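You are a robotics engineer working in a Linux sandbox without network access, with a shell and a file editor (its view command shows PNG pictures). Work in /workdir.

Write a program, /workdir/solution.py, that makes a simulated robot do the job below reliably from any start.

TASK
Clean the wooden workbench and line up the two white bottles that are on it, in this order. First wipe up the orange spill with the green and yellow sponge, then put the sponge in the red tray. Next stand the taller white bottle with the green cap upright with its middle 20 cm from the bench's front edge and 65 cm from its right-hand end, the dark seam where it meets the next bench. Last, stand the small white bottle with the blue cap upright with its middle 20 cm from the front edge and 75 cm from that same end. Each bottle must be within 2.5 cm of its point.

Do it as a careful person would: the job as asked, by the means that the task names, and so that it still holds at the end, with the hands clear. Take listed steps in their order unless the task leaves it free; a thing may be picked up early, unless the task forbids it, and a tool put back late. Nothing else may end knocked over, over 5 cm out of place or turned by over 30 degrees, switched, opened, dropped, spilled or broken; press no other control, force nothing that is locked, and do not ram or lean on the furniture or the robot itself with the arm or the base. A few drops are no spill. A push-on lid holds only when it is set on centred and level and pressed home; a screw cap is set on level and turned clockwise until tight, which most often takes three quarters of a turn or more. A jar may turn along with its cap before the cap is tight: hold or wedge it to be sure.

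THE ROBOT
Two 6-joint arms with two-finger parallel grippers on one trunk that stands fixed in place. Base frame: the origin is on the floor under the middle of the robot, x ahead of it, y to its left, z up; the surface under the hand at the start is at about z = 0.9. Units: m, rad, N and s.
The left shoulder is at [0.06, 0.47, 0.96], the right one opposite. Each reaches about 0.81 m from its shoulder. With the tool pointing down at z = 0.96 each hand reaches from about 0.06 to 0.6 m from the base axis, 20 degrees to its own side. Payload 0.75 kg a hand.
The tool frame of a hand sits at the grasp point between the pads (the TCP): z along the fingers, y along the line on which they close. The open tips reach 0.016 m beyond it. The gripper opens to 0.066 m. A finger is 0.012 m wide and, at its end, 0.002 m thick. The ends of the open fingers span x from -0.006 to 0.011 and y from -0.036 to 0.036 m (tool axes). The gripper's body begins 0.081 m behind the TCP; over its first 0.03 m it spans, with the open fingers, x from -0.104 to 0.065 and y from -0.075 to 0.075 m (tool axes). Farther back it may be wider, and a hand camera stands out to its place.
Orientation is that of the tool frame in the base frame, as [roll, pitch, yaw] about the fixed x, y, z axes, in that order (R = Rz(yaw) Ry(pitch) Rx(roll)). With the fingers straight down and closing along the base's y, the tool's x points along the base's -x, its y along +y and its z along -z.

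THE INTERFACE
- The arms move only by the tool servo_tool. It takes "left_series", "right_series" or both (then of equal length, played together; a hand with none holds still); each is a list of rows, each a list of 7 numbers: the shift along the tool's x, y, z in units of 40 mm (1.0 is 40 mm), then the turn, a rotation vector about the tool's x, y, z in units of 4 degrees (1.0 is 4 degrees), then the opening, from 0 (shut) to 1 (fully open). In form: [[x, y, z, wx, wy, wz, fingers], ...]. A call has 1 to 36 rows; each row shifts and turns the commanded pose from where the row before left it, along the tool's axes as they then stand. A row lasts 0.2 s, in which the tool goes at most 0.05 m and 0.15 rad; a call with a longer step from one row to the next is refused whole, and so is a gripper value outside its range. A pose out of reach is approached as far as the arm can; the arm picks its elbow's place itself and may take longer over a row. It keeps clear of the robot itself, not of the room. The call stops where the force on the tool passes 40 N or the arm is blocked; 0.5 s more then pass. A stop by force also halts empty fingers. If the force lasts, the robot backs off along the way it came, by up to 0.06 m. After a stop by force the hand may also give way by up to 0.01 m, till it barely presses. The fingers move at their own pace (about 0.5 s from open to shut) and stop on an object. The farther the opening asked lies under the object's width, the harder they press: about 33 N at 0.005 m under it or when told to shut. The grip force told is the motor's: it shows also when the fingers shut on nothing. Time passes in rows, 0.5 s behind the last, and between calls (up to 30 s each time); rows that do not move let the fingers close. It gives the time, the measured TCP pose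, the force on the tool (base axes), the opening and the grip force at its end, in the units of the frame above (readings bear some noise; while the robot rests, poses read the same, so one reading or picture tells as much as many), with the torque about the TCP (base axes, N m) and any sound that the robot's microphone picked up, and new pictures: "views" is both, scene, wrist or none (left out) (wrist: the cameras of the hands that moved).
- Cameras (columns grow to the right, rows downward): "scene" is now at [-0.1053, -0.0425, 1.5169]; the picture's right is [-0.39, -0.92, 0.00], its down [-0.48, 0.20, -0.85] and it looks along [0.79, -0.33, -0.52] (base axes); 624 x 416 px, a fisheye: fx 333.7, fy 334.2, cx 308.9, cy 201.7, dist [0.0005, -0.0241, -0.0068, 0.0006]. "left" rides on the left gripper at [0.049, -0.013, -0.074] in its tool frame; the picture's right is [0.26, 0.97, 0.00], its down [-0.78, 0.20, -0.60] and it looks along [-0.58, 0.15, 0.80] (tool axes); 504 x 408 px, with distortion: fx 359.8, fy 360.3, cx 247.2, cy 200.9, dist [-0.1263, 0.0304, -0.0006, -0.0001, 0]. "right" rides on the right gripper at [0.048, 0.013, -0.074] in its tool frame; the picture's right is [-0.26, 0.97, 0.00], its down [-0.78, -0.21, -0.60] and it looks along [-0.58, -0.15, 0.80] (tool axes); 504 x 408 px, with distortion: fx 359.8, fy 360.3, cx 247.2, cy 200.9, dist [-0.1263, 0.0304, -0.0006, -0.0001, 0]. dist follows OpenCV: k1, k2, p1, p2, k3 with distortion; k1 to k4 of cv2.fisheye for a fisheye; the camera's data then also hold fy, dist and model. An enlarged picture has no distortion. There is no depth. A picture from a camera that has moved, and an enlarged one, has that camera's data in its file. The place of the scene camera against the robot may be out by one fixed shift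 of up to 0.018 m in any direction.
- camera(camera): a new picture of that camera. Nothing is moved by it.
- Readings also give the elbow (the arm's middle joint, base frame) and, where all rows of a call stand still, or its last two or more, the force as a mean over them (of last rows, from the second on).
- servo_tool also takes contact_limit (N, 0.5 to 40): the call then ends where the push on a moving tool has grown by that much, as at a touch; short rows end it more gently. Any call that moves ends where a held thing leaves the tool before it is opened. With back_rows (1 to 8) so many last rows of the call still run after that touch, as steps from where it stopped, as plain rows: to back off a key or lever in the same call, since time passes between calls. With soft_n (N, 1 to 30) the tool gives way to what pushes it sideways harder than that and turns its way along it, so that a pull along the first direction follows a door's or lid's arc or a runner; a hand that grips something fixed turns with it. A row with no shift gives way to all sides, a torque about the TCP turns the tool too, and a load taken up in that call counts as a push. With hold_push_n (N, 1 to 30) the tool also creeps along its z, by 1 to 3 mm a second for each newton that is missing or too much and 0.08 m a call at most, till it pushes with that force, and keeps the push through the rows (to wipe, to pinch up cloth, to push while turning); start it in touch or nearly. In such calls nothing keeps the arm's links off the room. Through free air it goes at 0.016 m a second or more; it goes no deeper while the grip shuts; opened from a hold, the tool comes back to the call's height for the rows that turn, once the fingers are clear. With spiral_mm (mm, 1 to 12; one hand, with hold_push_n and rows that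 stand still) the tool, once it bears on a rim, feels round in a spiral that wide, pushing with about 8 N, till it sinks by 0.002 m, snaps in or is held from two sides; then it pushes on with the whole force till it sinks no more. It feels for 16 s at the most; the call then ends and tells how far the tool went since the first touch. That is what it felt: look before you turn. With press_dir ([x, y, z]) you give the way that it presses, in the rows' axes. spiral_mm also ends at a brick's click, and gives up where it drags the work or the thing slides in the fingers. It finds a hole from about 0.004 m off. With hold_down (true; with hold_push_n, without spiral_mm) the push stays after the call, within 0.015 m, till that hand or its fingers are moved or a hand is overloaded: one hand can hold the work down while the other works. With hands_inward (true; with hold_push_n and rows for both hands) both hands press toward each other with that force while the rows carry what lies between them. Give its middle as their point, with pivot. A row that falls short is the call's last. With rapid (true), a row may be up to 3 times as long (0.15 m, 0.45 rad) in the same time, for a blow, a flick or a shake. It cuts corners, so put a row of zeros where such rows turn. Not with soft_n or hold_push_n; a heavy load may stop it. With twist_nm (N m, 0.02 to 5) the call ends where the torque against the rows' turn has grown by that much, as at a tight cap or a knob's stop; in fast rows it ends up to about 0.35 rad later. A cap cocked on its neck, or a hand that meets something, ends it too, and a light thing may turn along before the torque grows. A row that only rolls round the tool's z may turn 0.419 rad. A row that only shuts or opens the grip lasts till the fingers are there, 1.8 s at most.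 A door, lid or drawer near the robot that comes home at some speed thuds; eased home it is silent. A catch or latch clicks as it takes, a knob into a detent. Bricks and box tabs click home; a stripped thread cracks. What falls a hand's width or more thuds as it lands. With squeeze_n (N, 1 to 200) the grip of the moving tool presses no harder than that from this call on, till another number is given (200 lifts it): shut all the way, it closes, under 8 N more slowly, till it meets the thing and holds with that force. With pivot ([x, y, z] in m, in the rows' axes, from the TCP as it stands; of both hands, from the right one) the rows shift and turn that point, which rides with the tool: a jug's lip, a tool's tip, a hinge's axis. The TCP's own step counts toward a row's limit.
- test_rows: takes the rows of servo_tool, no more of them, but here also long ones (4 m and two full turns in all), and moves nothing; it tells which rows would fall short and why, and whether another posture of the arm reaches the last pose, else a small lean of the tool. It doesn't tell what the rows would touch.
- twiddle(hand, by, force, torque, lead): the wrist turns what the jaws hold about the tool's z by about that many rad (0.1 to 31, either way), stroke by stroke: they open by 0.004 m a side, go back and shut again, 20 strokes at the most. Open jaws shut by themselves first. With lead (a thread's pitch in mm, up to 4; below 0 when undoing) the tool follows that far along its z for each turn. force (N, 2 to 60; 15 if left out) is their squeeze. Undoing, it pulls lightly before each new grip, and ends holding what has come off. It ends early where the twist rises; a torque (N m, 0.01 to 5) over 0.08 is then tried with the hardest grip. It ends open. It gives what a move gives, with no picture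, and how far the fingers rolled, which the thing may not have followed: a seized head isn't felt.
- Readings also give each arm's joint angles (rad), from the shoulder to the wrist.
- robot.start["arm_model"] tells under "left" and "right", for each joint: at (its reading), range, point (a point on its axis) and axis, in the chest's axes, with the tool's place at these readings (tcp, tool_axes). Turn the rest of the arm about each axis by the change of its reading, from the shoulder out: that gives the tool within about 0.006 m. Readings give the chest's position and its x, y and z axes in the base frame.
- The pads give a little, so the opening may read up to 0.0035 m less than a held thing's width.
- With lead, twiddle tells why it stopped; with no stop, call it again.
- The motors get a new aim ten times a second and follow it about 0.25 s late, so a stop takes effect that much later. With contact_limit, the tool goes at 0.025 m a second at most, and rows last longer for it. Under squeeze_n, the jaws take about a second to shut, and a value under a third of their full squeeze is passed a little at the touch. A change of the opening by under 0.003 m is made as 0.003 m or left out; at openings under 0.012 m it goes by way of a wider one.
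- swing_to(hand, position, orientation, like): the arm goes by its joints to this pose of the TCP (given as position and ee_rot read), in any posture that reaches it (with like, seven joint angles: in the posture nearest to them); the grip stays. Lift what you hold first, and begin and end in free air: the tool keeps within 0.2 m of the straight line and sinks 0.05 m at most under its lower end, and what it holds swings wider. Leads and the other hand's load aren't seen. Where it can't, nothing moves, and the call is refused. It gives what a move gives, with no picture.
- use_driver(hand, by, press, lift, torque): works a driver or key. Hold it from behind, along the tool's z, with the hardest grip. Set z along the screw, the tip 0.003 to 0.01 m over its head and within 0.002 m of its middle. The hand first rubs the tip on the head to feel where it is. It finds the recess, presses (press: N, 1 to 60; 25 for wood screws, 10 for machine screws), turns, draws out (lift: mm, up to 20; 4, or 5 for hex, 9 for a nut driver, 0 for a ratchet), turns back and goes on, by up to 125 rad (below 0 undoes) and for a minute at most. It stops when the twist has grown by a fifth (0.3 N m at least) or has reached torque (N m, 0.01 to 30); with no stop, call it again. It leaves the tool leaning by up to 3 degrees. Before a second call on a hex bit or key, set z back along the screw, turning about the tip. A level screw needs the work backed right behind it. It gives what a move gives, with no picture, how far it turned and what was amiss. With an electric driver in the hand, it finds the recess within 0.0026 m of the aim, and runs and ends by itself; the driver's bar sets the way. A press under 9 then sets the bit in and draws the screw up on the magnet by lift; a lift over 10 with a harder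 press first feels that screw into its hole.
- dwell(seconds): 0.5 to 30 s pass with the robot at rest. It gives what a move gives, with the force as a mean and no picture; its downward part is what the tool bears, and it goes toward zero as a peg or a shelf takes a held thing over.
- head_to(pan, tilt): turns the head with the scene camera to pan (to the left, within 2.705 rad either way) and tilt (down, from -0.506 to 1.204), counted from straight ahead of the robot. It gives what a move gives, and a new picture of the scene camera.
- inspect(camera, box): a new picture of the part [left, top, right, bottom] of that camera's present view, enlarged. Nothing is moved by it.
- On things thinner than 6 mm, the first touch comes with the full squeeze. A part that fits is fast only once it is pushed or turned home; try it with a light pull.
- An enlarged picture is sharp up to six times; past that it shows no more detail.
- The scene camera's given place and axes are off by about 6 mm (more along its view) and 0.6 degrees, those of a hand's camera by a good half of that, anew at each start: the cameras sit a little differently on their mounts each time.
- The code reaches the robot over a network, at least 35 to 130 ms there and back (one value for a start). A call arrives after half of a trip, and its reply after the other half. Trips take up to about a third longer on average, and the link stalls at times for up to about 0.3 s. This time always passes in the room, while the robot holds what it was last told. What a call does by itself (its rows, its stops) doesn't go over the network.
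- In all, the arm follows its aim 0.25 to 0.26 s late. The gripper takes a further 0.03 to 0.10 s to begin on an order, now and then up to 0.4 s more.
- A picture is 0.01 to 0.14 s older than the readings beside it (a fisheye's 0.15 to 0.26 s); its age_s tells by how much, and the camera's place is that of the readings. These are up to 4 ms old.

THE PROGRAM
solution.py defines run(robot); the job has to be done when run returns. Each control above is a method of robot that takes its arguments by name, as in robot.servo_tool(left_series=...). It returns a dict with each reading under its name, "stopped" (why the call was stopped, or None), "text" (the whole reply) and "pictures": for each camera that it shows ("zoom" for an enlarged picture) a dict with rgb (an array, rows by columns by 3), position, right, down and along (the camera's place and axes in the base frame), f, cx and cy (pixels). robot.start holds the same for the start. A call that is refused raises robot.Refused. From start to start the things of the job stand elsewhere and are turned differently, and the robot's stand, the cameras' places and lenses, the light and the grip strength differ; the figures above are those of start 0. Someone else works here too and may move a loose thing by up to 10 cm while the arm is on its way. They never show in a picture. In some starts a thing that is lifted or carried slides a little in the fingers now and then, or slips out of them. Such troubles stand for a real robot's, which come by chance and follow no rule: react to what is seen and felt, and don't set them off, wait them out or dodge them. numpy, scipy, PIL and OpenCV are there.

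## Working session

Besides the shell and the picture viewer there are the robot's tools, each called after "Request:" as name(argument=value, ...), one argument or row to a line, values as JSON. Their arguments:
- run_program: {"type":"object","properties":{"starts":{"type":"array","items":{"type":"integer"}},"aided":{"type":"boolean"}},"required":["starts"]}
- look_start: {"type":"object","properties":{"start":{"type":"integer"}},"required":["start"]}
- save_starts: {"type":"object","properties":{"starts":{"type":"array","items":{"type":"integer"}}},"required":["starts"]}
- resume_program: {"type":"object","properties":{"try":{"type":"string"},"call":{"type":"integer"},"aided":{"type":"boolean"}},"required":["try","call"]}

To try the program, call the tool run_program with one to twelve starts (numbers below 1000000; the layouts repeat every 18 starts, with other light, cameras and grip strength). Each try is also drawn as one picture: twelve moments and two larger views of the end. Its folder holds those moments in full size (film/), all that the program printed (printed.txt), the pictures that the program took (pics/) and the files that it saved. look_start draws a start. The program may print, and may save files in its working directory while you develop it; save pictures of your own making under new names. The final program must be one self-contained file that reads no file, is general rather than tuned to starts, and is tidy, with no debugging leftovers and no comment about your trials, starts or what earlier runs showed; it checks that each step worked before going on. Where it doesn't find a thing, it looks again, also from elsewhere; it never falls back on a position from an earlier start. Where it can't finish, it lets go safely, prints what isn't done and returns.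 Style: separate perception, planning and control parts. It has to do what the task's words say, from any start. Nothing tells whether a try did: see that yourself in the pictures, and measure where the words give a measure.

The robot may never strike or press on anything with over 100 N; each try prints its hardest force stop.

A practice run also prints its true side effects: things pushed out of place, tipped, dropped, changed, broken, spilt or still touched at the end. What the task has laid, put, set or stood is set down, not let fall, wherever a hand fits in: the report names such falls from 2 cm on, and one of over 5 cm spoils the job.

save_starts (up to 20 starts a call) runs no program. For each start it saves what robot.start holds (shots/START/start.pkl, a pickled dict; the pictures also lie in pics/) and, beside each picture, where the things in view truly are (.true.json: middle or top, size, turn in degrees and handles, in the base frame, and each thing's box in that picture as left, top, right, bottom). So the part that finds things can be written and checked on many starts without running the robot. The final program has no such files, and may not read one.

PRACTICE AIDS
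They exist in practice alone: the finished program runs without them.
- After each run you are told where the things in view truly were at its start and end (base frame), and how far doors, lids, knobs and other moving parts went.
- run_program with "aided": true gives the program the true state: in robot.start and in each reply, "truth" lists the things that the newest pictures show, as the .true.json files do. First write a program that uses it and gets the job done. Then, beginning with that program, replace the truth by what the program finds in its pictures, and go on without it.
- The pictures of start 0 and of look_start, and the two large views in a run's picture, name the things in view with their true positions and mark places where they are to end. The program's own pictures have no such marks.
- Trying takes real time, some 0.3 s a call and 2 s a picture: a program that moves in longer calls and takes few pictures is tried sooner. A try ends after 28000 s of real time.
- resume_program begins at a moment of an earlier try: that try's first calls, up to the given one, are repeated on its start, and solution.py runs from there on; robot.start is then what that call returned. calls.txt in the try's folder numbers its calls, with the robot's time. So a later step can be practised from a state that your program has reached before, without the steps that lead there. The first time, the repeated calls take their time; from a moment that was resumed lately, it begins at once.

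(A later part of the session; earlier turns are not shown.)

Request:
run_program(
  starts=[0],
  aided=true,
)

```text
start 0: the program ran to its end; ended at 16 s after 18 calls; force stops 0; side effects: sponge was laid on the spill, not wiped over it; picture: runs/003_start0/film.png
truly, at the start (base frame, m): sponge middle [0.308, -0.208, 0.916]; red tray middle [0.498, -0.268, 0.922], turned 81.0 degrees; tyre sealant bottle middle [0.475, 0.054, 0.965], turned -173.0 degrees; tyre bench top top [0.418, -0.03, 0.9], turned -90.0 degrees; thread lock bottle middle [0.338, 0.041, 0.945], turned -64.0 degrees; tube patch middle [0.35, -0.37, 0.901], turned 90.0 degrees; tube patch middle [0.37, -0.41, 0.901], turned 90.0 degrees; tube patch middle [0.35, -0.45, 0.901], turned 90.0 degrees; half-filled inner tube middle [0.45, -0.63, 0.915], turned 130.0 degrees; air hose middle [0.687, -0.007, 0.912]
truly, at the end (base frame, m): sponge middle [0.308, -0.208, 0.916]; red tray middle [0.498, -0.268, 0.922], turned 81.0 degrees; tyre sealant bottle middle [0.475, 0.054, 0.965], turned -173.0 degrees; tyre bench top top [0.418, -0.03, 0.9], turned -90.0 degrees; thread lock bottle middle [0.338, 0.041, 0.945], turned -64.0 degrees; tube patch middle [0.35, -0.45, 0.901], turned 90.0 degrees; scooter wheel middle [0.42, 0.57, 0.925], turned -70.0 degrees; tube patch middle [0.37, -0.41, 0.901], turned 90.0 degrees; tube patch middle [0.35, -0.37, 0.901], turned 90.0 degrees; half-filled inner tube middle [0.45, -0.63, 0.915], turned 130.0 degrees; rubber mallet middle [0.595, 0.27, 0.929], turned 90.0 degrees
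truly, parts that move: patch press start button slides from 0 (shut) to 3 (open) mm: -0 at the start, -0 to -0 on the way, -0 at the end; patch press power switch turns from 0 (shut) to 50 (open) degrees: -0 at the start, -0 to -0 on the way, -0 at the end
81]
right joints allow a turn about the tool's z of: [3.142, -2.793]
chest position: [0.0, 0.0002, 0.9599]
chest axes: [[1.0, 0.0, 0.0], [0.0, 1.0, 0.0], [0.0, 0.0, 1.0]]
head pan, tilt: [-0.396, 0.55]
## head
time_s: 14.3
left_position: [0.2727, 0.4699, 1.1455]
left_ee_rot: [-3.138, -0.019, -3.14]
left_force: [5.3, -1.3, 5.5]
left_moment: [-0.07, 0.19, 0.03]
left_finger_gap: 0.0659
left_grip_force: 0.0
left_joint angles: [-0.002, -0.428, 0.0, 1.702, 0.003, 1.887, 0.002]
left_elbow: [-0.01, 0.47, 1.2581]
right_position: [0.2693, -0.5193, 1.1471]
right_ee_rot: [3.138, -0.013, 3.142]
right_force: [-5.2, 2.2, -6.2]
right_moment: [0.08, 0.03, -0.04]
right_finger_gap: 0.0659
right_grip_force: 0.0
right_joint angles: [-0.232, -0.424, 0.0, 1.695, 0.0, 1.885, -0.232]
right_elbow: [-0.0071, -0.4541, 1.2581]
chest position: [0.0, 0.0002, 0.9599]
chest axes: [[1.0, 0.0, 0.0], [0.0, 1.0, 0.0], [0.0, 0.0, 1.0]]
head pan, tilt: [-0.201, 0.852]
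## zoom
2.28 times; it has an f, cx and cy of its own
{'position': array([-0.115 , -0.0187,  1.4858]), 'right': array([-0.1995, -0.9799,  0.    ]), 'down': array([-0.7371,  0.1501, -0.6589]), 'along': array([ 0.6456, -0.1314, -0.7523]), 'f': 761.1, 'cx': 404.8, 'cy': 316.4, 'age_s': 0.243} (624, 624, 3)
## zoom
5.74 times; it has an f, cx and cy of its own
{'position': array([-0.115 , -0.0187,  1.4858]), 'right': array([-0.1995, -0.9799,  0.    ]), 'down': array([-0.7372,  0.1501, -0.6589]), 'along': array([ 0.6456, -0.1314, -0.7523]), 'f': 1915.9, 'cx': 652.1, 'cy': 352.1, 'age_s': 0.253} (624, 624, 3)
## head
time_s: 16.1
left_position: [0.2725, 0.4698, 1.1457]
left_ee_rot: [-3.138, -0.019, -3.14]
left_force: [6.0, -0.9, 3.2]
left_moment: [-0.04, 0.16, 0.05]
left_finger_gap: 0.0659
left_grip_force: 0.0
left_joint angles: [-0.002, -0.429, 0.0, 1.703, 0.003, 1.887, 0.002]
left_elbow: [-0.0111, 0.47, 1.258]
right_position: [0.2695, -0.5195, 1.1473]
right_ee_rot: [3.138, -0.011, 3.142]
right_force: [-4.7, 1.8, -5.2]
right_moment: [0.1, 0.0, 0.0]
right_finger_gap: 0.0659
right_grip_force: 0.0
right_joint angles: [-0.232, -0.424, 0.0, 1.693, 0.0, 1.885, -0.232]
right_elbow: [-0.0071, -0.4541, 1.2581]
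chest position: [0.0, 0.0002, 0.9599]
chest axes: [[1.0, 0.0, 0.0], [0.0, 1.0, 0.0], [0.0, 0.0, 1.0]]
head pan, tilt: [-0.899, 0.602]
## zoom
2.54 times; it has an f, cx and cy of its own
## test
left hand would fall short: row 1 (row 1: the arm is stretched; short by 0.167 m and 0.0 rad; no clear posture reaches the last pose from here)
```

```bash
cd /workdir; ls -R runs/003_start0 | head -70; cat runs/003_start0/calls.txt; grep -E "##|right_position|right_ee|right_force|time_s" runs/003_start0/printed.txt | head -80; sed -n 22,50p runs/003_start0/printed.txt
```

```text
runs/003_start0:
calls.txt
film
film.png
log.pkl
pics
printed.txt
solution.py

runs/003_start0/film:
00_0s.png
01_0s.png
02_6s.png
03_6s.png
04_11s.png
05_11s.png
06_14s.png
07_14s.png
08_16s.png
09_16s.png
10_16s.png
11_16s.png

runs/003_start0/pics:
000_left.json
000_left.png
000_right.json
000_right.png
000_scene.json
000_scene.png
003_left.json
003_left.png
003_right.json
003_right.png
015_scene.json
015_scene.png
016_zoom.json
016_zoom.png
017_zoom.json
017_zoom.png
018_scene.json
018_scene.png
019_zoom.json
019_zoom.png
1 1.8 s swing_to
2 3.8 s swing_to
3 4.8 s servo_tool
4 5.8 s servo_tool
5 6.8 s servo_tool
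6 7.9 s servo_tool
7 8.9 s servo_tool
8 9.9 s servo_tool
9 10.7 s servo_tool
10 11.5 s servo_tool
11 12.3 s servo_tool
12 13.1 s servo_tool
13 14.3 s head_to
14 14.4 s inspect
15 14.6 s inspect
16 16.1 s head_to
17 16.2 s inspect
18 16.3 s test_rows
## start
time_s: 0.0
right_position: [0.3273, -0.2608, 1.0971]
right_ee_rot: [-3.136, -0.007, -3.14]
right_force: [-0.4, -0.9, 0.6]
dict_keys(['stopped', 'text', 'time_s', 'left_position', 'left_ee_rot', 'left_force', 'left_moment', 'left_finger_gap', 'left_grip_force', 'left_joint angles', 'left_elbow', 'right_position', 'right_ee_rot', 'right_force', 'right_moment', 'right_finger_gap', 'right_grip_force', 'right_joint angles', 'right_elbow', 'chest position', 'chest axes', 'head pan, tilt', 'truth', 'pictures', 'arm_model'])
## swingR
time_s: 1.8
right_position: [0.275, -0.5197, 1.1456]
right_ee_rot: [3.137, -0.014, 3.142]
right_force: [9.8, -0.8, 5.9]
## swingL
time_s: 3.8
right_position: [0.2741, -0.52, 1.1457]
right_ee_rot: [3.137, -0.017, 3.141]
right_force: [8.8, -1.2, 5.0]
## still
time_s: 4.8
right_position: [0.2739, -0.52, 1.1457]
right_ee_rot: [3.137, -0.017, 3.141]
right_force: [8.2, -0.6, 4.9]
## still
time_s: 5.8
right_position: [0.2738, -0.5201, 1.1456]
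right_ee_rot: [3.137, -0.019, -3.141]
right_force: [8.1, -0.2, 3.7]
## still
time_s: 6.8
right_position: [0.2737, -0.5201, 1.1456]
right_ee_rot: [3.137, -0.019, -3.141]
right_force: [7.6, -0.8, 4.1]
## still
time_s: 7.9
right_position: [0.2736, -0.5202, 1.1455]
right_ee_rot: [3.137, -0.019, -3.141]
right_force: [6.9, 0.3, 4.0]
## dn
time_s: 8.9
right_position: [0.2724, -0.5198, 1.107]
right_ee_rot: [3.134, -0.025, -3.141]
right_force: [11.2, -3.0, 9.1]
## up
time_s: 9.9
right_position: [0.2692, -0.5205, 1.1451]
right_ee_rot: [3.138, -0.009, -3.141]
right_force: [-8.2, 3.2, -11.6]
## y
time_s: 10.7
right_position: [0.2694, -0.52, 1.1462]
right_ee_rot: [3.138, -0.011, -3.14]
right_force: [-5.8, -0.1, -9.1]
## y
time_s: 11.5
right_position: [0.2697, -0.5171, 1.1463]
right_ee_rot: [3.138, -0.013, 3.142]
right_force: [-5.8, -0.4, -10.6]
## y
time_s: 12.3
right_position: [0.2699, -0.5156, 1.1466]
right_ee_rot: [3.138, -0.013, 3.142]
right_force: [-3.9, -1.5, -7.2]
## y
time_s: 13.1
right_position: [0.2693, -0.5187, 1.1468]
right_ee_rot: [3.138, -0.013, 3.142]
right_force: [-5.0, 2.4, -5.8]
## head
time_s: 14.3
right_position: [0.2693, -0.5193, 1.1471]
right_ee_rot: [3.138, -0.013, 3.142]
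right_force: [-5.2, 2.2, -6.2]
## zoom
## zoom
## head
time_s: 16.1
right_position: [0.2695, -0.5195, 1.1473]
right_ee_rot: [3.138, -0.011, 3.142]
right_force: [-4.7, 1.8, -5.2]
## zoom
## test
dict_keys(['stopped', 'text', 'time_s', 'left_position', 'left_ee_rot', 'left_force', 'left_moment', 'left_finger_gap', 'left_grip_force', 'left_joint angles', 'left_elbow', 'right_position', 'right_ee_rot', 'right_force', 'right_moment', 'right_finger_gap', 'right_grip_force', 'right_joint angles', 'right_elbow', 'chest position', 'chest axes', 'head pan, tilt', 'truth', 'pictures', 'arm_model'])
## swingR
time_s: 1.8
left_position: [0.2868, 0.0439, 1.0952]
left_ee_rot: [3.129, -0.007, 3.138]
left_force: [-7.6, 13.3, -10.5]
left_moment: [-0.24, -0.19, 0.01]
left_finger_gap: 0.0659
left_grip_force: 0.0
left_joint angles: [1.08, 0.541, 0.0, 0.661, 0.002, 1.955, 1.079]
left_elbow: [0.1568, 0.289, 1.1869]
right_position: [0.275, -0.5197, 1.1456]
right_ee_rot: [3.137, -0.014, 3.142]
right_force: [9.8, -0.8, 5.9]
right_moment: [-0.01, -0.42, -0.01]
right_finger_gap: 0.0659
right_grip_force: 0.1
right_joint angles: [-0.229, -0.405, 0.0, 1.684, 0.002, 1.88, -0.229]
right_elbow: [-0.0019, -0.4559, 1.2591]
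chest position: [0.0, 0.0002, 0.9599]
chest axes: [[1.0, -0.0001, 0.0], [0.0001, 1.0, 0.0], [0.0, 0.0, 1.0]]
head pan, tilt: [-0.396, 0.55]
## swingL
time_s: 3.8
left_position: [0.2735, 0.4686, 1.1467]
left_ee_rot: [-3.138, -0.019, 3.141]
left_force: [10.4, 0.0, 10.2]
left_moment: [-0.04, 0.28, 0.03]
left_finger_gap: 0.0659
```

View /workdir/runs/003_start0/film.png

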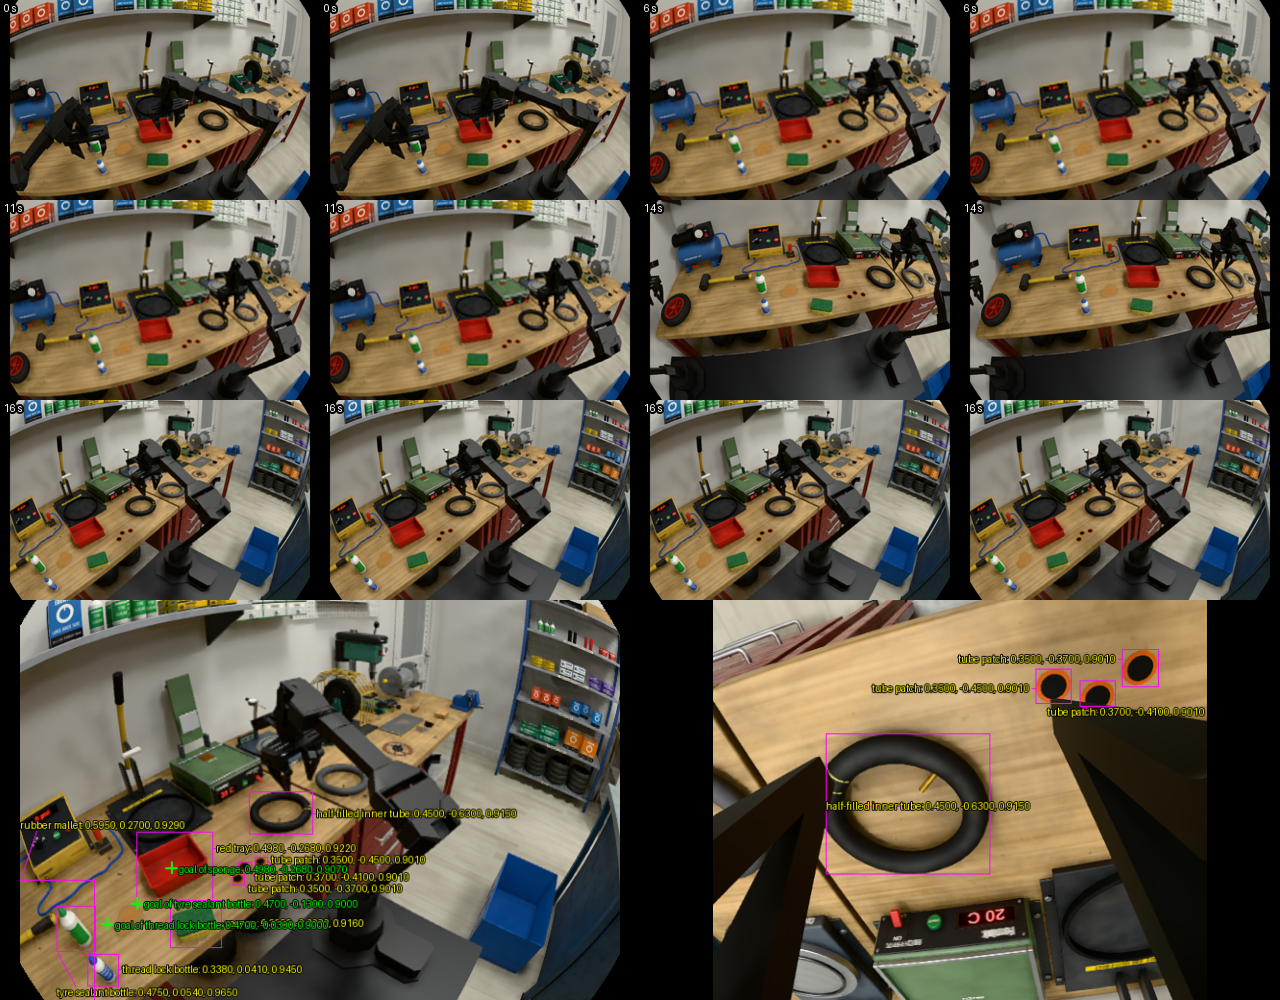

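```bash
cd /workdir; python3 - <<'E'
import cv2,numpy as np
p='runs/003_start0/pics/'
a=[cv2.imread(p+n) for n in ['016_zoom.png','017_zoom.png','019_zoom.png']]
print([x.shape for x in a])
cv2.imwrite('dev/v.png',np.hstack(a))
E
cat runs/003_start0/pics/019_zoom.json
```

```text
[(624, 624, 3), (624, 624, 3), (624, 624, 3)]
{"position": [-0.1398, -0.0846, 1.5111], "right": [-0.783, -0.622, 0.0], "down": [-0.3521, 0.4433, -0.8243], "along": [0.5127, -0.6455, -0.5662], "f": 847.0, "cx": 293.8, "cy": 302.3, "age_s": 0.226}
```

View /workdir/dev/v.png

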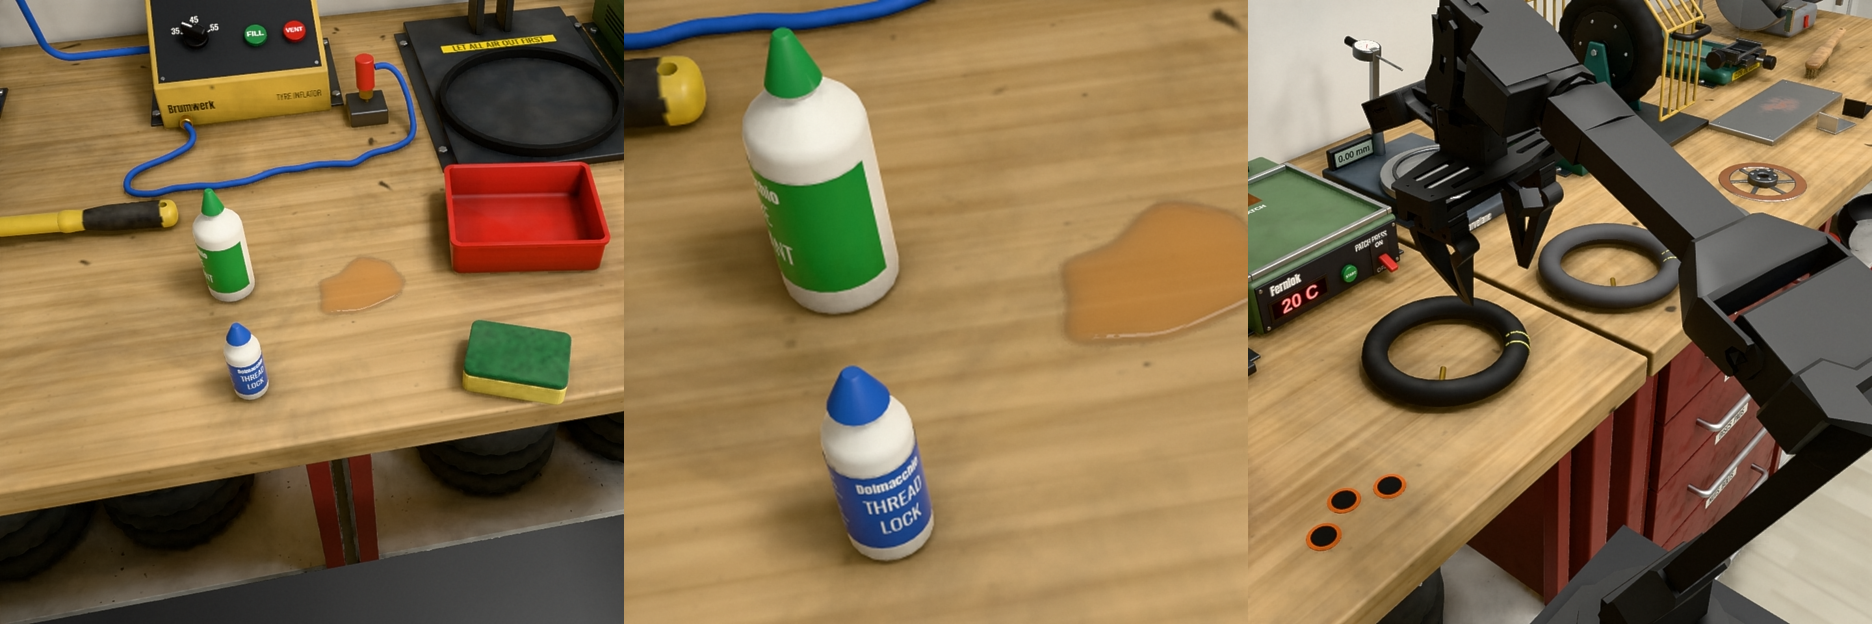

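```bash
cd /workdir; cat > dev/common.py <<'E'
import numpy as np, cv2, pickle, json
from scipy.spatial.transform import Rotation as Rot
from scipy.optimize import least_squares
np.set_printoptions(precision=4,suppress=True,linewidth=170)
def camR(p): 
    R=np.array([p['right'],p['down'],p['along']],float).T
    return Rot.from_matrix(R).as_matrix()
def proj(p,X,R=None,t=None):
    R=camR(p) if R is None else R; t=np.array(p['position']) if t is None else t
    c=(np.atleast_2d(X)-t)@R
    x=c[:,:2]/c[:,2:]
    m=p.get('model')
    if m=='fisheye':
        r=np.linalg.norm(x,axis=1); th=np.arctan(r); k=p['dist']
        x=x*(th*(1+k[0]*th**2+k[1]*th**4+k[2]*th**6+k[3]*th**8)/np.maximum(r,1e-9))[:,None]
    elif m=='radial':
        k1,k2,p1,p2,k3=p['dist']; r2=(x**2).sum(1); a,b=x.T
        s=1+k1*r2+k2*r2**2+k3*r2**3
        x=np.stack([a*s+2*p1*a*b+p2*(r2+2*a*a),b*s+p1*(r2+2*b*b)+2*p2*a*b],1)
    return x*[p['f'],p.get('fy',p['f'])]+[p['cx'],p['cy']]
def lathe(c,prof,n=48):
    a=np.linspace(0,2*np.pi,n,endpoint=False)
    return np.vstack([np.c_[c[0]+r*np.cos(a),c[1]+r*np.sin(a),np.full(n,z)] for r,z in prof])
def model_pts(t):
    n=t['name']
    if n=='tube patch': return lathe(t['centre'],[(0.016,0.9),(0.016,0.902)])
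    if n=='half-filled inner tube':
        a=np.linspace(0,2*np.pi,24); return lathe(t['centre'],[(0.081+0.015*np.cos(b),0.915+0.015*np.sin(b)) for b in a])
    if n=='tyre sealant bottle': return lathe(t['centre'],[(0.022,0.9),(0.024,0.903),(0.024,0.99),(0.011,1.005),(0.003,1.03)])
    if n=='thread lock bottle': return lathe(t['centre'],[(0.015,0.9),(0.016,0.902),(0.016,0.958),(0.011,0.97),(0.003,0.99)])
    return None
E
python3 - <<'E'
import sys; sys.path.insert(0,'dev')
from common import *
for i in range(18):
    s=pickle.load(open(f'shots/{i}/start.pkl','rb'))
    for c in ['scene','left','right']:
        p=s['pictures'][c]; out=[]
        for t in json.load(open(f'shots/{i}/pics/000_{c}.true.json'))['things']:
            P=model_pts(t)
            if P is None: continue
            u=proj(p,P); b=np.r_[u.min(0),u.max(0)]
            if t['name']=='tube patch' and any(o[0]=='tube' for o in out): continue
            out.append((t['name'][:4],np.round(np.array(t['box'])-b).astype(int).tolist()))
        if i<8 or c=='scene': print(i,c,out)
E
```

```text
0 scene [('tyre', [1, 10, 1, 5]), ('thre', [-2, 3, 0, 5]), ('tube', [2, 4, 3, 5]), ('half', [3, 3, 5, 7])]Traceback (most recent call last):
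  File "<stdin>", line 12, in <module>
KeyError: 'box'
```

```bash
cd /workdir; cat shots/0/pics/000_left.true.json | head -c 1500; echo; python3 - <<'E'
import sys; sys.path.insert(0,'dev')
from common import *
for i in range(18):
    s=pickle.load(open(f'shots/{i}/start.pkl','rb'))
    for c in ['scene','left','right']:
        p=s['pictures'][c]; out=[]
        for t in json.load(open(f'shots/{i}/pics/000_{c}.true.json'))['things']:
            P=model_pts(t)
            if P is None or 'box' not in t: continue
            u=proj(p,P); b=np.r_[u.min(0),u.max(0)]
            if t['name']=='tube patch' and any(o[0]=='tube' for o in out): continue
            out.append((t['name'][:4],np.round(np.array(t['box'])-b).astype(int).tolist()))
        if i<8 or c=='scene': print(i,c,out)
L=pickle.load(open('runs/003_start0/log.pkl','rb'))
for n,r in L:
    if n=='zoom': print([(t['name'],t.get('box')) for t in r['truth']] if isinstance(r['truth'],list) else r['truth'])
E
```

```text
{"time_s": 0.0, "things": [{"name": "sponge", "centre": [0.308, -0.208, 0.916], "corners": [[0.263, -0.238, 0.929], [0.319, -0.261, 0.917], [0.353, -0.178, 0.903], [0.297, -0.155, 0.917]], "top_z": 0.932}, {"name": "red tray", "centre": [0.498, -0.268, 0.922], "size": [0.16, 0.13, 0.045], "yaw": 81.0, "tilt": 0, "foot_top_z": [0.9, 0.945]}, {"name": "tyre sealant bottle", "centre": [0.475, 0.054, 0.965], "size": [0.048, 0.048, 0.13], "yaw": -173.0, "tilt": 0, "foot_top_z": [0.9, 1.03], "box": [177, 208, 240, 352]}, {"name": "tyre bench top", "top": [0.418, -0.03, 0.9], "size": [1.44, 0.27], "yaw": -90.0}, {"name": "thread lock bottle", "centre": [0.338, 0.041, 0.945], "size": [0.032, 0.032, 0.09], "yaw": -64.0, "tilt": 0, "foot_top_z": [0.9, 0.99], "box": [202, 69, 254, 156]}, {"name": "tube patch",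 "centre": [0.35, -0.37, 0.901], "size": [0.032, 0.032, 0.002], "yaw": 90.0, "tilt": 0, "foot_top_z": [0.9, 0.902]}, {"name": "tube patch", "centre": [0.37, -0.41, 0.901], "size": [0.032, 0.032, 0.002], "yaw": 90.0, "tilt": 0, "foot_top_z": [0.9, 0.902]}, {"name": "tube patch", "centre": [0.35, -0.45, 0.901], "size": [0.032, 0.032, 0.002], "yaw": 90.0, "tilt": 0, "foot_top_z": [0.9, 0.902]}, {"name": "half-filled inner tube", "centre": [0.45, -0.63, 0.915], "size": [0.192, 0.192, 0.03], "yaw": 130.0, "tilt": 0, "foot_top_z": [0.9, 0.93]}, {"name": "air hose", "centre": [0.687, -0.007, 0.912], "corners": [[0.655, 0.168, 0.904], [0.69, -0.178, 0.904], [0.754, -0.179, 0.956], [0.767, 
0 scene [('tyre', [1, 10, 1, 5]), ('thre', [-2, 3, 0, 5]), ('tube', [2, 4, 3, 5]), ('half', [3, 3, 5, 7])]
0 left [('tyre', [9, -5, 10, -1]), ('thre', [8, -9, 9, -2])]
0 right [('tube', [-13, -10, -12, -9]), ('half', [119, 17, -16, -24])]
1 scene [('tyre', [-8, -4, 3, 6]), ('thre', [-5, 0, -1, 4]), ('tube', [-4, 3, -4, 2]), ('half', [-7, -2, -1, 4])]
1 left [('tyre', [7, 3, 8, 5]), ('thre', [7, 1, 9, 1])]
1 right [('tube', [34, 25, 32, 24]), ('half', [145, 38, 27, 14])]
2 scene [('tyre', [-11, 3, -6, 4]), ('thre', [-10, 0, -4, 4]), ('tube', [-6, 2, -5, 2])]
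2 left [('tyre', [18, 15, 17, 13]), ('thre', [9, 17, 8, 13])]
2 right [('tube', [-1, 11, -1, 10])]
3 scene [('tyre', [0, 15, -5, 4]), ('thre', [-5, 8, -5, 4]), ('tube', [-7, 3, -6, 4])]
3 left [('tyre', [4, -30, 5, -29]), ('thre', [6, -28, 7, -25])]
3 right [('tube', [-6, 7, -6, 6])]
4 scene [('tyre', [2, 9, 4, -4]), ('thre', [1, -3, 3, -2]), ('tube', [0, 0, 0, 1]), ('half', [-1, -2, 2, 3])]
4 left [('tyre', [11, 4, 10, 3]), ('thre', [13, 5, 12, 6])]
4 right [('tube', [-7, -24, -4, -21]), ('half', [149, 30, -23, -81])]
5 scene [('tyre', [5, 9, -3, 5]), ('thre', [4, 5, 4, 6]), ('tube', [5, 4, 6, 5]), ('half', [3, 0, 7, 6])]
5 left [('tyre', [3, 4, 5, 6]), ('thre', [8, 6, 10, 10])]
5 right [('tube', [12, 14, 13, 14]), ('half', [116, 21, 0, 12])]
6 scene [('tyre', [5, 2, 2, -3]), ('thre', [2, -4, 2, -3]), ('tube', [0, -3, 1, -3])]
6 left [('tyre', [8, -4, 4, -3]), ('thre', [-14, -8, -13, -8])]
6 right [('thre', [-7, 15, -134, -39]), ('tube', [2, 8, -9, -5])]
7 scene [('tyre', [-1, 5, 1, 4]), ('thre', [-1, 5, 1, 4]), ('tube', [0, 2, 0, 3]), ('half', [-3, -3, 3, 6])]
7 left [('tyre', [0, 15, 0, 17]), ('thre', [0, 15, 0, 15])]
7 right [('tube', [-3, 2, 0, -5]), ('half', [158, 32, -1, -41])]
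8 scene [('tyre', [10, 2, 4, -1]), ('thre', [0, -5, 2, -3]), ('tube', [-2, -2, -2, -3])]
9 scene [('tyre', [-2, 24, -5, 1]), ('thre', [-2, 19, -7, 1]), ('tube', [-5, 5, -3, 7])]
10 scene [('tyre', [-2, 11, -4, 6]), ('thre', [-4, 7, -4, 7]), ('tube', [-3, 5, -2, 7]), ('half', [-7, 2, 1, 12])]
11 scene [('tyre', [-7, 4, -6, -1]), ('thre', [-8, -1, -6, 0]), ('tube', [-5, -1, -3, 0])]
12 scene [('tyre', [-9, 10, -9, 3]), ('thre', [-11, 2, -8, 3]), ('tube', [-12, 4, -11, 4]), ('half', [-13, 1, -8, 7])]
13 scene [('tyre', [2, 14, 0, 3]), ('thre', [1, 3, 3, 2]), ('tube', [-1, 2, 0, 3]), ('half', [-9, -5, 5, 14])]
14 scene [('tyre', [-3, -1, 0, -2]), ('thre', [-5, -5, -1, -3]), ('tube', [-2, -2, -3, -2])]
15 scene [('tyre', [-5, 23, -4, 8]), ('thre', [-5, 7, -4, 8]), ('tube', [-8, 6, -8, 6])]
16 scene [('tyre', [-8, 6, -9, 0]), ('thre', [-9, 0, -9, -1]), ('tube', [-9, -1, -9, 1])]
17 scene [('tyre', [2, 17, 2, 5]), ('thre', [2, 5, 2, 6]), ('tube', [1, 7, 1, 6]), ('half', [0, 4, 2, 7])]
[('sponge', None), ('red tray', None), ('tyre sealant bottle', None), ('tyre bench top', None), ('thread lock bottle', None), ('tube patch', None), ('scooter wheel', None), ('tube patch', None), ('tube patch', None), ('half-filled inner tube', None), ('rubber mallet', None)]
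[('sponge', None), ('red tray', None), ('tyre sealant bottle', None), ('tyre bench top', None), ('thread lock bottle', None), ('tube patch', None), ('scooter wheel', None), ('tube patch', None), ('tube patch', None), ('half-filled inner tube', None), ('rubber mallet', None)]
[('sponge', None), ('red tray', None), ('tyre sealant bottle', None), ('tyre bench top', None), ('thread lock bottle', None), ('tube patch', None), ('scooter wheel', None), ('tube patch', None), ('tube patch', None), ('half-filled inner tube', None), ('rubber mallet', None)]
```

```bash
cd /workdir; cat > solution.py <<'E'
import numpy as np, pickle
from scipy.spatial.transform import Rotation as Rot
LOG=[]
def tool(az,tilt):
    return Rot.from_euler('ZY',[az,-tilt]).as_matrix()@np.diag([-1.,1,-1])
class Arm:
    def __init__(s,robot,side):
        s.robot=robot; s.side=side; s.r=robot.start; s.open=1.0
        s.sh=np.array([0.06,0.47 if side=='left' else -0.47,0.96])
    def pose(s): return np.array(s.r[s.side+'_position']),Rot.from_euler('xyz',s.r[s.side+'_ee_rot']).as_matrix()
    def az(s,p): return np.arctan2(p[1]-s.sh[1],p[0]-s.sh[0])
    def servo(s,rows,**k):
        s.r=s.robot.servo_tool(**{s.side+'_series':[list(map(float,r)) for r in rows]},**k); LOG.append((s.side+' servo',s.r))
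        if s.r['stopped']: print('STOP',s.r['stopped'])
    def go(s,p,R,step=0.03,it=2,tol=0.002,**k):
        for i in range(it):
            p0,R0=s.pose(); w=Rot.from_matrix(R0.T@R).as_rotvec(); d=np.array(p)-p0
            if i and np.linalg.norm(d)<tol and np.linalg.norm(w)<0.015: break
            n=int(max(1,np.ceil(np.linalg.norm(d)/step),np.ceil(np.linalg.norm(w)/0.12)))
            rows=[np.r_[(R0@Rot.from_rotvec(w*j/n).as_matrix()).T@d/n/0.04,w/n/np.radians(4),s.open] for j in range(n)]
            s.servo(rows,**k)
            if s.r['stopped']: break
        print(s.side,'go',np.round(p,3),'err',np.round((s.pose()[0]-p)*1000,1),'F',s.r[s.side+'_force'],'q',s.r[s.side+'_joint angles'])
    def grip(s,o,**k):
        s.open=o; s.servo([[0]*6+[o]]*3,**k); print('gap',s.r[s.side+'_finger_gap'],s.r[s.side+'_grip_force'])
    def pic(s,tag):
        s.r=s.robot.camera(camera=s.side); LOG.append((tag,s.r))
def thing(r,n): return [t for t in r['truth'] if t['name']==n][0]
def run(robot):
    L,Rr=Arm(robot,'left'),Arm(robot,'right'); LOG.append(('start',robot.start))
    try:
        Rr.go([0.27,-0.52,1.15],tool(0,0)); L.r=Rr.r; L.go([0.27,0.45,1.15],tool(0,0))
        r=robot.head_to(pan=-0.3,tilt=0.8); LOG.append(('head',r))
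        for box in ([80,100,330,350],[250,90,500,340],[400,110,600,310]):
            r=robot.inspect(camera='scene',box=box); LOG.append(('zoom',r))
        b=np.array(thing(r,'tyre sealant bottle')['centre']); g=np.r_[b[:2],0.975]
        R=tool(L.az(g),np.radians(45))
        L.go(g-0.12*R[:,2]+[0,0,0.04],R); L.pic('far')
        L.go(g-0.10*R[:,2],R); L.pic('mid')
        L.go(g-0.06*R[:,2],R); L.pic('near')
        L.go(g,R,step=0.015); L.pic('at')
        L.grip(0); L.pic('held')
        def rec(A,name):
            r=robot.dwell(seconds=0.5); A.r=r; LOG.append(('hold',r))
            try: t=thing(r,name)
            except IndexError: print('no truth'); return
            p,R=A.pose(); print('   HOLD',t['centre'],t.get('tilt'),t.get('yaw'),'in tool',np.round(R.T@(np.array(t['centre'])-p)*1000,1))
        rec(L,'tyre sealant bottle')
        r=robot.inspect(camera='scene',box=[80,60,330,310]); LOG.append(('zoomhand',r))
        L.go(g+[0,0,0.12],R); rec(L,'tyre sealant bottle')
        for p in ([0.47,-0.1,1.09],[0.35,-0.1,1.09],[0.35,0.1,1.09],[0.45,0.3,1.09],[0.5,0.1,1.09]):
            L.go(np.array(p),tool(L.az(p),np.radians(45))); rec(L,'tyre sealant bottle')
        L.go(g+[0,0,0.12],R); rec(L,'tyre sealant bottle')
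        L.go(g+[0,0,0.02],R); rec(L,'tyre sealant bottle')
        L.go(g+[0,0,-0.02],R,it=1,step=0.005,contact_limit=6); rec(L,'tyre sealant bottle')
        L.grip(1); L.go(g-0.12*R[:,2],R); rec(L,'tyre sealant bottle')
        L.go([0.27,0.45,1.15],tool(0,0))
        Rr.r=L.r
        t=thing(L.r,'sponge'); c=np.array(t['corners'])[:,:2]
        e=max([c[1]-c[0],c[2]-c[1]],key=np.linalg.norm); a=np.arctan2(e[1],e[0]); g=np.r_[t['centre'][:2],0.925]
        a=Rr.az(g)+(a-Rr.az(g)+np.pi/2)%np.pi-np.pi/2
        R=tool(a,np.radians(25))
        Rr.go(g-0.15*R[:,2],R); Rr.pic('far')
        Rr.go(g-0.08*R[:,2],R); Rr.pic('mid')
        Rr.go(g-0.04*R[:,2],R); Rr.pic('near')
        r=robot.inspect(camera='scene',box=[250,120,450,320]); LOG.append(('zoomhand',r))
    finally:
        pickle.dump(LOG,open('log.pkl','wb'))
E
```

```text
(no output)
```

Request:
run_program(
  starts=[0],
  aided=true,
)

```text
start 0: the program crashed; ended at 13 s after 11 calls; force stops 0; side effects: sponge was laid on the spill, not wiped over it; picture: runs/004_start0/film.png
truly, at the start (base frame, m): sponge middle [0.308, -0.208, 0.916]; red tray middle [0.498, -0.268, 0.922], turned 81.0 degrees; tyre sealant bottle middle [0.475, 0.054, 0.965], turned -173.0 degrees; tyre bench top top [0.418, -0.03, 0.9], turned -90.0 degrees; thread lock bottle middle [0.338, 0.041, 0.945], turned -64.0 degrees; tube patch middle [0.35, -0.37, 0.901], turned 90.0 degrees; tube patch middle [0.37, -0.41, 0.901], turned 90.0 degrees; tube patch middle [0.35, -0.45, 0.901], turned 90.0 degrees; half-filled inner tube middle [0.45, -0.63, 0.915], turned 130.0 degrees; air hose middle [0.687, -0.007, 0.912]
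truly, at the end (base frame, m): sponge middle [0.308, -0.208, 0.916]; red tray middle [0.498, -0.268, 0.922], turned 81.0 degrees; tyre sealant bottle middle [0.475, 0.054, 0.965], turned -173.0 degrees; tyre bench top top [0.418, -0.03, 0.9], turned -90.0 degrees; thread lock bottle middle [0.338, 0.041, 0.945], turned -64.0 degrees; tube patch middle [0.35, -0.45, 0.901], turned 90.0 degrees; tube patch middle [0.37, -0.41, 0.901], turned 90.0 degrees; tube patch middle [0.35, -0.37, 0.901], turned 90.0 degrees; half-filled inner tube middle [0.45, -0.63, 0.915], turned 130.0 degrees; air hose middle [0.687, -0.007, 0.912]; rubber mallet middle [0.595, 0.27, 0.929], turned 90.0 degrees; tyre inflator pressure dial middle [0.832, 0.07, 1.0], turned to -0.0 degrees (shut 0.0, open 120.0); air chuck middle [0.76, -0.135, 0.957], turned -90.0 degrees; tyre inflator fill button middle [0.83, -0.005, 0.991], slid to -0.0 (shut 0.0, open 0.003); compressor power switch middle [0.773, 0.366, 1.144], turned to -0.0 degrees (shut 0.0, open 50.0)
truly, parts that move: tyre inflator pressure dial turns from 0 (shut) to 120 (open) degrees: -0 at the start, -0 to -0 on the way, -0 at the end; compressor power switch turns from 0 (shut) to 50 (open) degrees: -0 at the start, -0 to -0 on the way, -0 at the end; tyre inflator fill button slides from 0 (shut) to 3 (open) mm: -0 at the start, -0 to -0 on the way, -0 at the end
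right go [ 0.27 -0.52  1.15] err [-1.5 -1.4  0.3] F [2.1, -0.2, -5.9] q [-0.25, -0.428, 0.0, 1.686, 0.009, 1.887, -0.244]
left go [0.27 0.45 1.15] err [-0.2  2.1 -2. ] F [6.0, 1.1, -0.6] q [0.077, -0.436, 0.0, 1.7, 0.01, 1.89, 0.08]
left go [0.415 0.114 1.1  ] err [-1.8 -2.9 -0.3] F [-11.5, 9.7, -5.3] q [0.796, 0.01, 0.0, 1.623, -0.01, 0.721, 0.005]
Traceback (most recent call last):
  File "solution.py", line 39, in run
    L.go(g-0.10*R[:,2],R); L.pic('mid')
    ~~~~^^^^^^^^^^^^^^^^^
  File "solution.py", line 17, in go
    p0,R0=s.pose(); w=Rot.from_matrix(R0.T@R).as_rotvec(); d=np.array(p)-p0
          ~~~~~~^^
  File "solution.py", line 10, in pose
    def pose(s): return np.array(s.r[s.side+'_position']),Rot.from_euler('xyz',s.r[s.side+'_ee_rot']).as_matrix()
                                 ~~~^^^^^^^^^^^^^^^^^^^^
KeyError: 'left_position'
```

```bash
cd /workdir; python3 - <<'E'
s=open('solution.py').read()
s=s.replace("s.r=s.robot.camera(camera=s.side); LOG.append((tag,s.r))","r=s.robot.camera(camera=s.side); LOG.append((tag,{**s.r,**r}))")
open('solution.py','w').write(s)
E
```

```text
(no output)
```

Request:
run_program(
  starts=[0],
  aided=true,
)

```text
start 0: the program ran to its end; ended at 68 s after 62 calls; force stops 0; side effects: sponge was laid on the spill, not wiped over it; picture: runs/005_start0/film.png
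truly, at the start (base frame, m): sponge middle [0.308, -0.208, 0.916]; red tray middle [0.498, -0.268, 0.922], turned 81.0 degrees; tyre sealant bottle middle [0.475, 0.054, 0.965], turned -173.0 degrees; tyre bench top top [0.418, -0.03, 0.9], turned -90.0 degrees; thread lock bottle middle [0.338, 0.041, 0.945], turned -64.0 degrees; tube patch middle [0.35, -0.37, 0.901], turned 90.0 degrees; tube patch middle [0.37, -0.41, 0.901], turned 90.0 degrees; tube patch middle [0.35, -0.45, 0.901], turned 90.0 degrees; half-filled inner tube middle [0.45, -0.63, 0.915], turned 130.0 degrees; air hose middle [0.687, -0.007, 0.912]
truly, at the end (base frame, m): sponge middle [0.308, -0.208, 0.916]; red tray middle [0.498, -0.268, 0.922], turned 81.0 degrees; tyre sealant bottle middle [0.469, 0.051, 0.965], turned -174.0 degrees; tyre bench top top [0.418, -0.03, 0.9], turned -90.0 degrees; thread lock bottle middle [0.338, 0.041, 0.945], turned -64.0 degrees; tube patch middle [0.35, -0.37, 0.901], turned 90.0 degrees; tube patch middle [0.37, -0.41, 0.901], turned 90.0 degrees; tube patch middle [0.35, -0.45, 0.901], turned 90.0 degrees; scooter wheel middle [0.42, 0.57, 0.925], turned -70.0 degrees; small tyre middle [0.502, -0.252, 0.61], turned 115.0 degrees; rubber mallet middle [0.595, 0.27, 0.929], turned 90.0 degrees; half-filled inner tube middle [0.45, -0.63, 0.915], turned 130.0 degrees; air hose middle [0.687, -0.007, 0.912]; small tyre middle [0.501, -0.255, 0.56], turned 161.0 degrees
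truly, parts that move: tyre inflator pressure dial turns from 0 (shut) to 120 (open) degrees: -0 at the start, -0 to -0 on the way, -0 at the end; compressor power switch turns from 0 (shut) to 50 (open) degrees: -0 at the start, -0 to -0 on the way, -0 at the end; tyre inflator fill button slides from 0 (shut) to 3 (open) mm: -0 at the start, -0 to -0 on the way, -0 at the end; tyre inflator vent button slides from 0 (shut) to 3 (open) mm: -0 at the start, -0 to -0 on the way, -0 at the end; compressor drain valve turns from 0 (shut) to 90 (open) degrees: -0 at the start, -0 to -0 on the way, -0 at the end
-7.8  4.9]
left go [0.475 0.054 1.095] err [-0.9 -0.6 -1.1] F [-0.6, -1.1, -10.2] q [0.787, 0.305, 0.0, 1.241, 0.009, 0.815, -0.007]
   HOLD [0.468, 0.052, 1.086] 1 -174.0 in tool [ 8.9 -4.9  4.4]
left go [ 0.47 -0.1   1.09] err [-1.5 30.  25.6] F [-6.9, 9.5, -3.5] q [0.929, 0.843, 0.0, 0.255, -0.016, 1.222, 0.007]
   HOLD [0.463, -0.071, 1.106] 3 -180.0 in tool [ 8.9 -4.9  4.7]
left go [ 0.35 -0.1   1.09] err [-1.  -0.5 -6. ] F [3.7, -6.5, -6.8] q [1.101, 0.531, 0.0, 0.913, 0.0, 0.93, -0.003]
   HOLD [0.343, -0.101, 1.077] 2 169.0 in tool [ 8.2 -5.6  5.5]
left go [0.35 0.1  1.09] err [-1.1  3.3  5.4] F [2.1, -1.3, -3.4] q [0.901, -0.115, 0.0, 1.791, 0.012, 0.661, -0.009]
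   HOLD [0.345, 0.103, 1.086] 2 180.0 in tool [ 8.3 -4.5  5.1]
left go [0.45 0.3  1.09] err [ 1.8  1.5 -0.4] F [15.2, -5.4, 1.7] q [0.405, -0.236, 0.0, 1.92, 0.002, 0.675, -0.003]
   HOLD [0.446, 0.3, 1.081] 2 -152.0 in tool [ 8.7 -3.8  3.1]
left go [0.5  0.1  1.09] err [-2.  -1.8  1.1] F [-16.4, 12.4, -9.7] q [0.705, 0.257, 0.0, 1.323, -0.007, 0.78, 0.0]
   HOLD [0.492, 0.096, 1.082] 2 -169.0 in tool [ 8.9 -5.6  4.1]
left go [0.475 0.054 1.095] err [0.6 1.6 0.6] F [-14.6, 14.5, -10.3] q [0.782, 0.304, 0.0, 1.237, 0.007, 0.819, -0.005]
   HOLD [0.47, 0.054, 1.086] 1 -174.0 in tool [ 9.3 -5.1  4.8]
left go [0.475 0.054 0.995] err [-0.1 -0.9 -2.5] F [4.6, -4.2, 3.8] q [0.787, 0.354, 0.0, 1.508, 0.002, 0.497, -0.007]
   HOLD [0.467, 0.05, 0.981] 2 -175.0 in tool [ 9.2 -7.7  5.2]
STOP stopped in row 8 (left hand): the force on the tool changed by as much as was asked; the commanded pose now lies on the row's line, as far along as the tool got
left go [0.475 0.054 0.955] err [ 1.9 -1.3 20.4] F [-3.2, 2.8, -3.1] q [0.787, 0.374, 0.0, 1.55, -0.012, 0.417, 0.016]
   HOLD [0.468, 0.05, 0.965] 1 -174.0 in tool [ 9.3 -8.6  5.2]
gap 0.0659 0.1
left go [0.415 0.114 1.06 ] err [-0.4  0.5 -0.6] F [13.0, -12.1, 2.8] q [0.789, 0.024, 0.0, 1.74, -0.009, 0.595, 0.01]
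   HOLD [0.469, 0.051, 0.965] 0 -174.0 in tool [  7.4  -7.  125.9]
left go [0.27 0.45 1.15] err [-1.8  2.1  2.4] F [-2.4, 0.9, -9.8] q [0.084, -0.452, 0.0, 1.696, 0.003, 1.887, 0.091]
right go [ 0.284 -0.267  1.061] err [-0.6  1.2 -0. ] F [1.0, -0.3, 8.0] q [0.585, -0.426, 0.0, 2.049, 0.26, 1.166, -0.663]
right go [ 0.295 -0.239  0.998] err [-1.7  0.7  0.8] F [0.7, 0.4, 7.9] q [0.649, -0.309, 0.0, 2.166, 0.276, 0.923, -0.663]
right go [ 0.302 -0.224  0.961] err [0.1 0.3 0.8] F [1.3, 0.1, 8.1] q [0.675, -0.209, 0.0, 2.203, 0.298, 0.785, -0.681]
```

```bash
cd /workdir; cat runs/005_start0/printed.txt | cut -c1-170; ls runs/005_start0/pics | grep png
```

```text
right go [ 0.27 -0.52  1.15] err [-1.5 -1.4  0.3] F [2.1, -0.2, -5.9] q [-0.25, -0.428, 0.0, 1.686, 0.009, 1.887, -0.244]
left go [0.27 0.45 1.15] err [-0.2  2.1 -2. ] F [6.0, 1.1, -0.6] q [0.077, -0.436, 0.0, 1.7, 0.01, 1.89, 0.08]
left go [0.415 0.114 1.1  ] err [-1.8 -2.9 -0.3] F [-11.5, 9.7, -5.3] q [0.796, 0.01, 0.0, 1.623, -0.01, 0.721, 0.005]
left go [0.425 0.104 1.046] err [ 0.5 -0.9 -5.6] F [4.8, -5.5, 5.0] q [0.785, 0.091, 0.0, 1.719, 0.01, 0.557, -0.01]
left go [0.445 0.084 1.017] err [ 0.5 -0.2 -0.8] F [-11.7, 10.2, -1.7] q [0.785, 0.195, 0.0, 1.662, 0.002, 0.501, -0.002]
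left go [0.475 0.054 0.975] err [ 0.1 -1.4  0.3] F [-13.1, 11.9, -1.0] q [0.787, 0.374, 0.0, 1.539, 0.01, 0.443, -0.017]
gap 0.0441 32.8
   HOLD [0.47, 0.048, 0.966] 1 -175.0 in tool [ 8.8 -7.8  4.9]
left go [0.475 0.054 1.095] err [-0.9 -0.6 -1.1] F [-0.6, -1.1, -10.2] q [0.787, 0.305, 0.0, 1.241, 0.009, 0.815, -0.007]
   HOLD [0.468, 0.052, 1.086] 1 -174.0 in tool [ 8.9 -4.9  4.4]
left go [ 0.47 -0.1   1.09] err [-1.5 30.  25.6] F [-6.9, 9.5, -3.5] q [0.929, 0.843, 0.0, 0.255, -0.016, 1.222, 0.007]
   HOLD [0.463, -0.071, 1.106] 3 -180.0 in tool [ 8.9 -4.9  4.7]
left go [ 0.35 -0.1   1.09] err [-1.  -0.5 -6. ] F [3.7, -6.5, -6.8] q [1.101, 0.531, 0.0, 0.913, 0.0, 0.93, -0.003]
   HOLD [0.343, -0.101, 1.077] 2 169.0 in tool [ 8.2 -5.6  5.5]
left go [0.35 0.1  1.09] err [-1.1  3.3  5.4] F [2.1, -1.3, -3.4] q [0.901, -0.115, 0.0, 1.791, 0.012, 0.661, -0.009]
   HOLD [0.345, 0.103, 1.086] 2 180.0 in tool [ 8.3 -4.5  5.1]
left go [0.45 0.3  1.09] err [ 1.8  1.5 -0.4] F [15.2, -5.4, 1.7] q [0.405, -0.236, 0.0, 1.92, 0.002, 0.675, -0.003]
   HOLD [0.446, 0.3, 1.081] 2 -152.0 in tool [ 8.7 -3.8  3.1]
left go [0.5  0.1  1.09] err [-2.  -1.8  1.1] F [-16.4, 12.4, -9.7] q [0.705, 0.257, 0.0, 1.323, -0.007, 0.78, 0.0]
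   HOLD [0.492, 0.096, 1.082] 2 -169.0 in tool [ 8.9 -5.6  4.1]
left go [0.475 0.054 1.095] err [0.6 1.6 0.6] F [-14.6, 14.5, -10.3] q [0.782, 0.304, 0.0, 1.237, 0.007, 0.819, -0.005]
   HOLD [0.47, 0.054, 1.086] 1 -174.0 in tool [ 9.3 -5.1  4.8]
left go [0.475 0.054 0.995] err [-0.1 -0.9 -2.5] F [4.6, -4.2, 3.8] q [0.787, 0.354, 0.0, 1.508, 0.002, 0.497, -0.007]
   HOLD [0.467, 0.05, 0.981] 2 -175.0 in tool [ 9.2 -7.7  5.2]
STOP stopped in row 8 (left hand): the force on the tool changed by as much as was asked; the commanded pose now lies on the row's line, as far along as the tool got
left go [0.475 0.054 0.955] err [ 1.9 -1.3 20.4] F [-3.2, 2.8, -3.1] q [0.787, 0.374, 0.0, 1.55, -0.012, 0.417, 0.016]
   HOLD [0.468, 0.05, 0.965] 1 -174.0 in tool [ 9.3 -8.6  5.2]
gap 0.0659 0.1
left go [0.415 0.114 1.06 ] err [-0.4  0.5 -0.6] F [13.0, -12.1, 2.8] q [0.789, 0.024, 0.0, 1.74, -0.009, 0.595, 0.01]
   HOLD [0.469, 0.051, 0.965] 0 -174.0 in tool [  7.4  -7.  125.9]
left go [0.27 0.45 1.15] err [-1.8  2.1  2.4] F [-2.4, 0.9, -9.8] q [0.084, -0.452, 0.0, 1.696, 0.003, 1.887, 0.091]
right go [ 0.284 -0.267  1.061] err [-0.6  1.2 -0. ] F [1.0, -0.3, 8.0] q [0.585, -0.426, 0.0, 2.049, 0.26, 1.166, -0.663]
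right go [ 0.295 -0.239  0.998] err [-1.7  0.7  0.8] F [0.7, 0.4, 7.9] q [0.649, -0.309, 0.0, 2.166, 0.276, 0.923, -0.663]
right go [ 0.302 -0.224  0.961] err [0.1 0.3 0.8] F [1.3, 0.1, 8.1] q [0.675, -0.209, 0.0, 2.203, 0.298, 0.785, -0.681]
000_left.png
000_right.png
000_scene.png
006_scene.png
007_zoom.png
008_zoom.png
009_zoom.png
012_left.png
016_left.png
019_left.png
021_left.png
024_left.png
026_zoom.png
067_right.png
070_right.png
072_right.png
073_zoom.png
```

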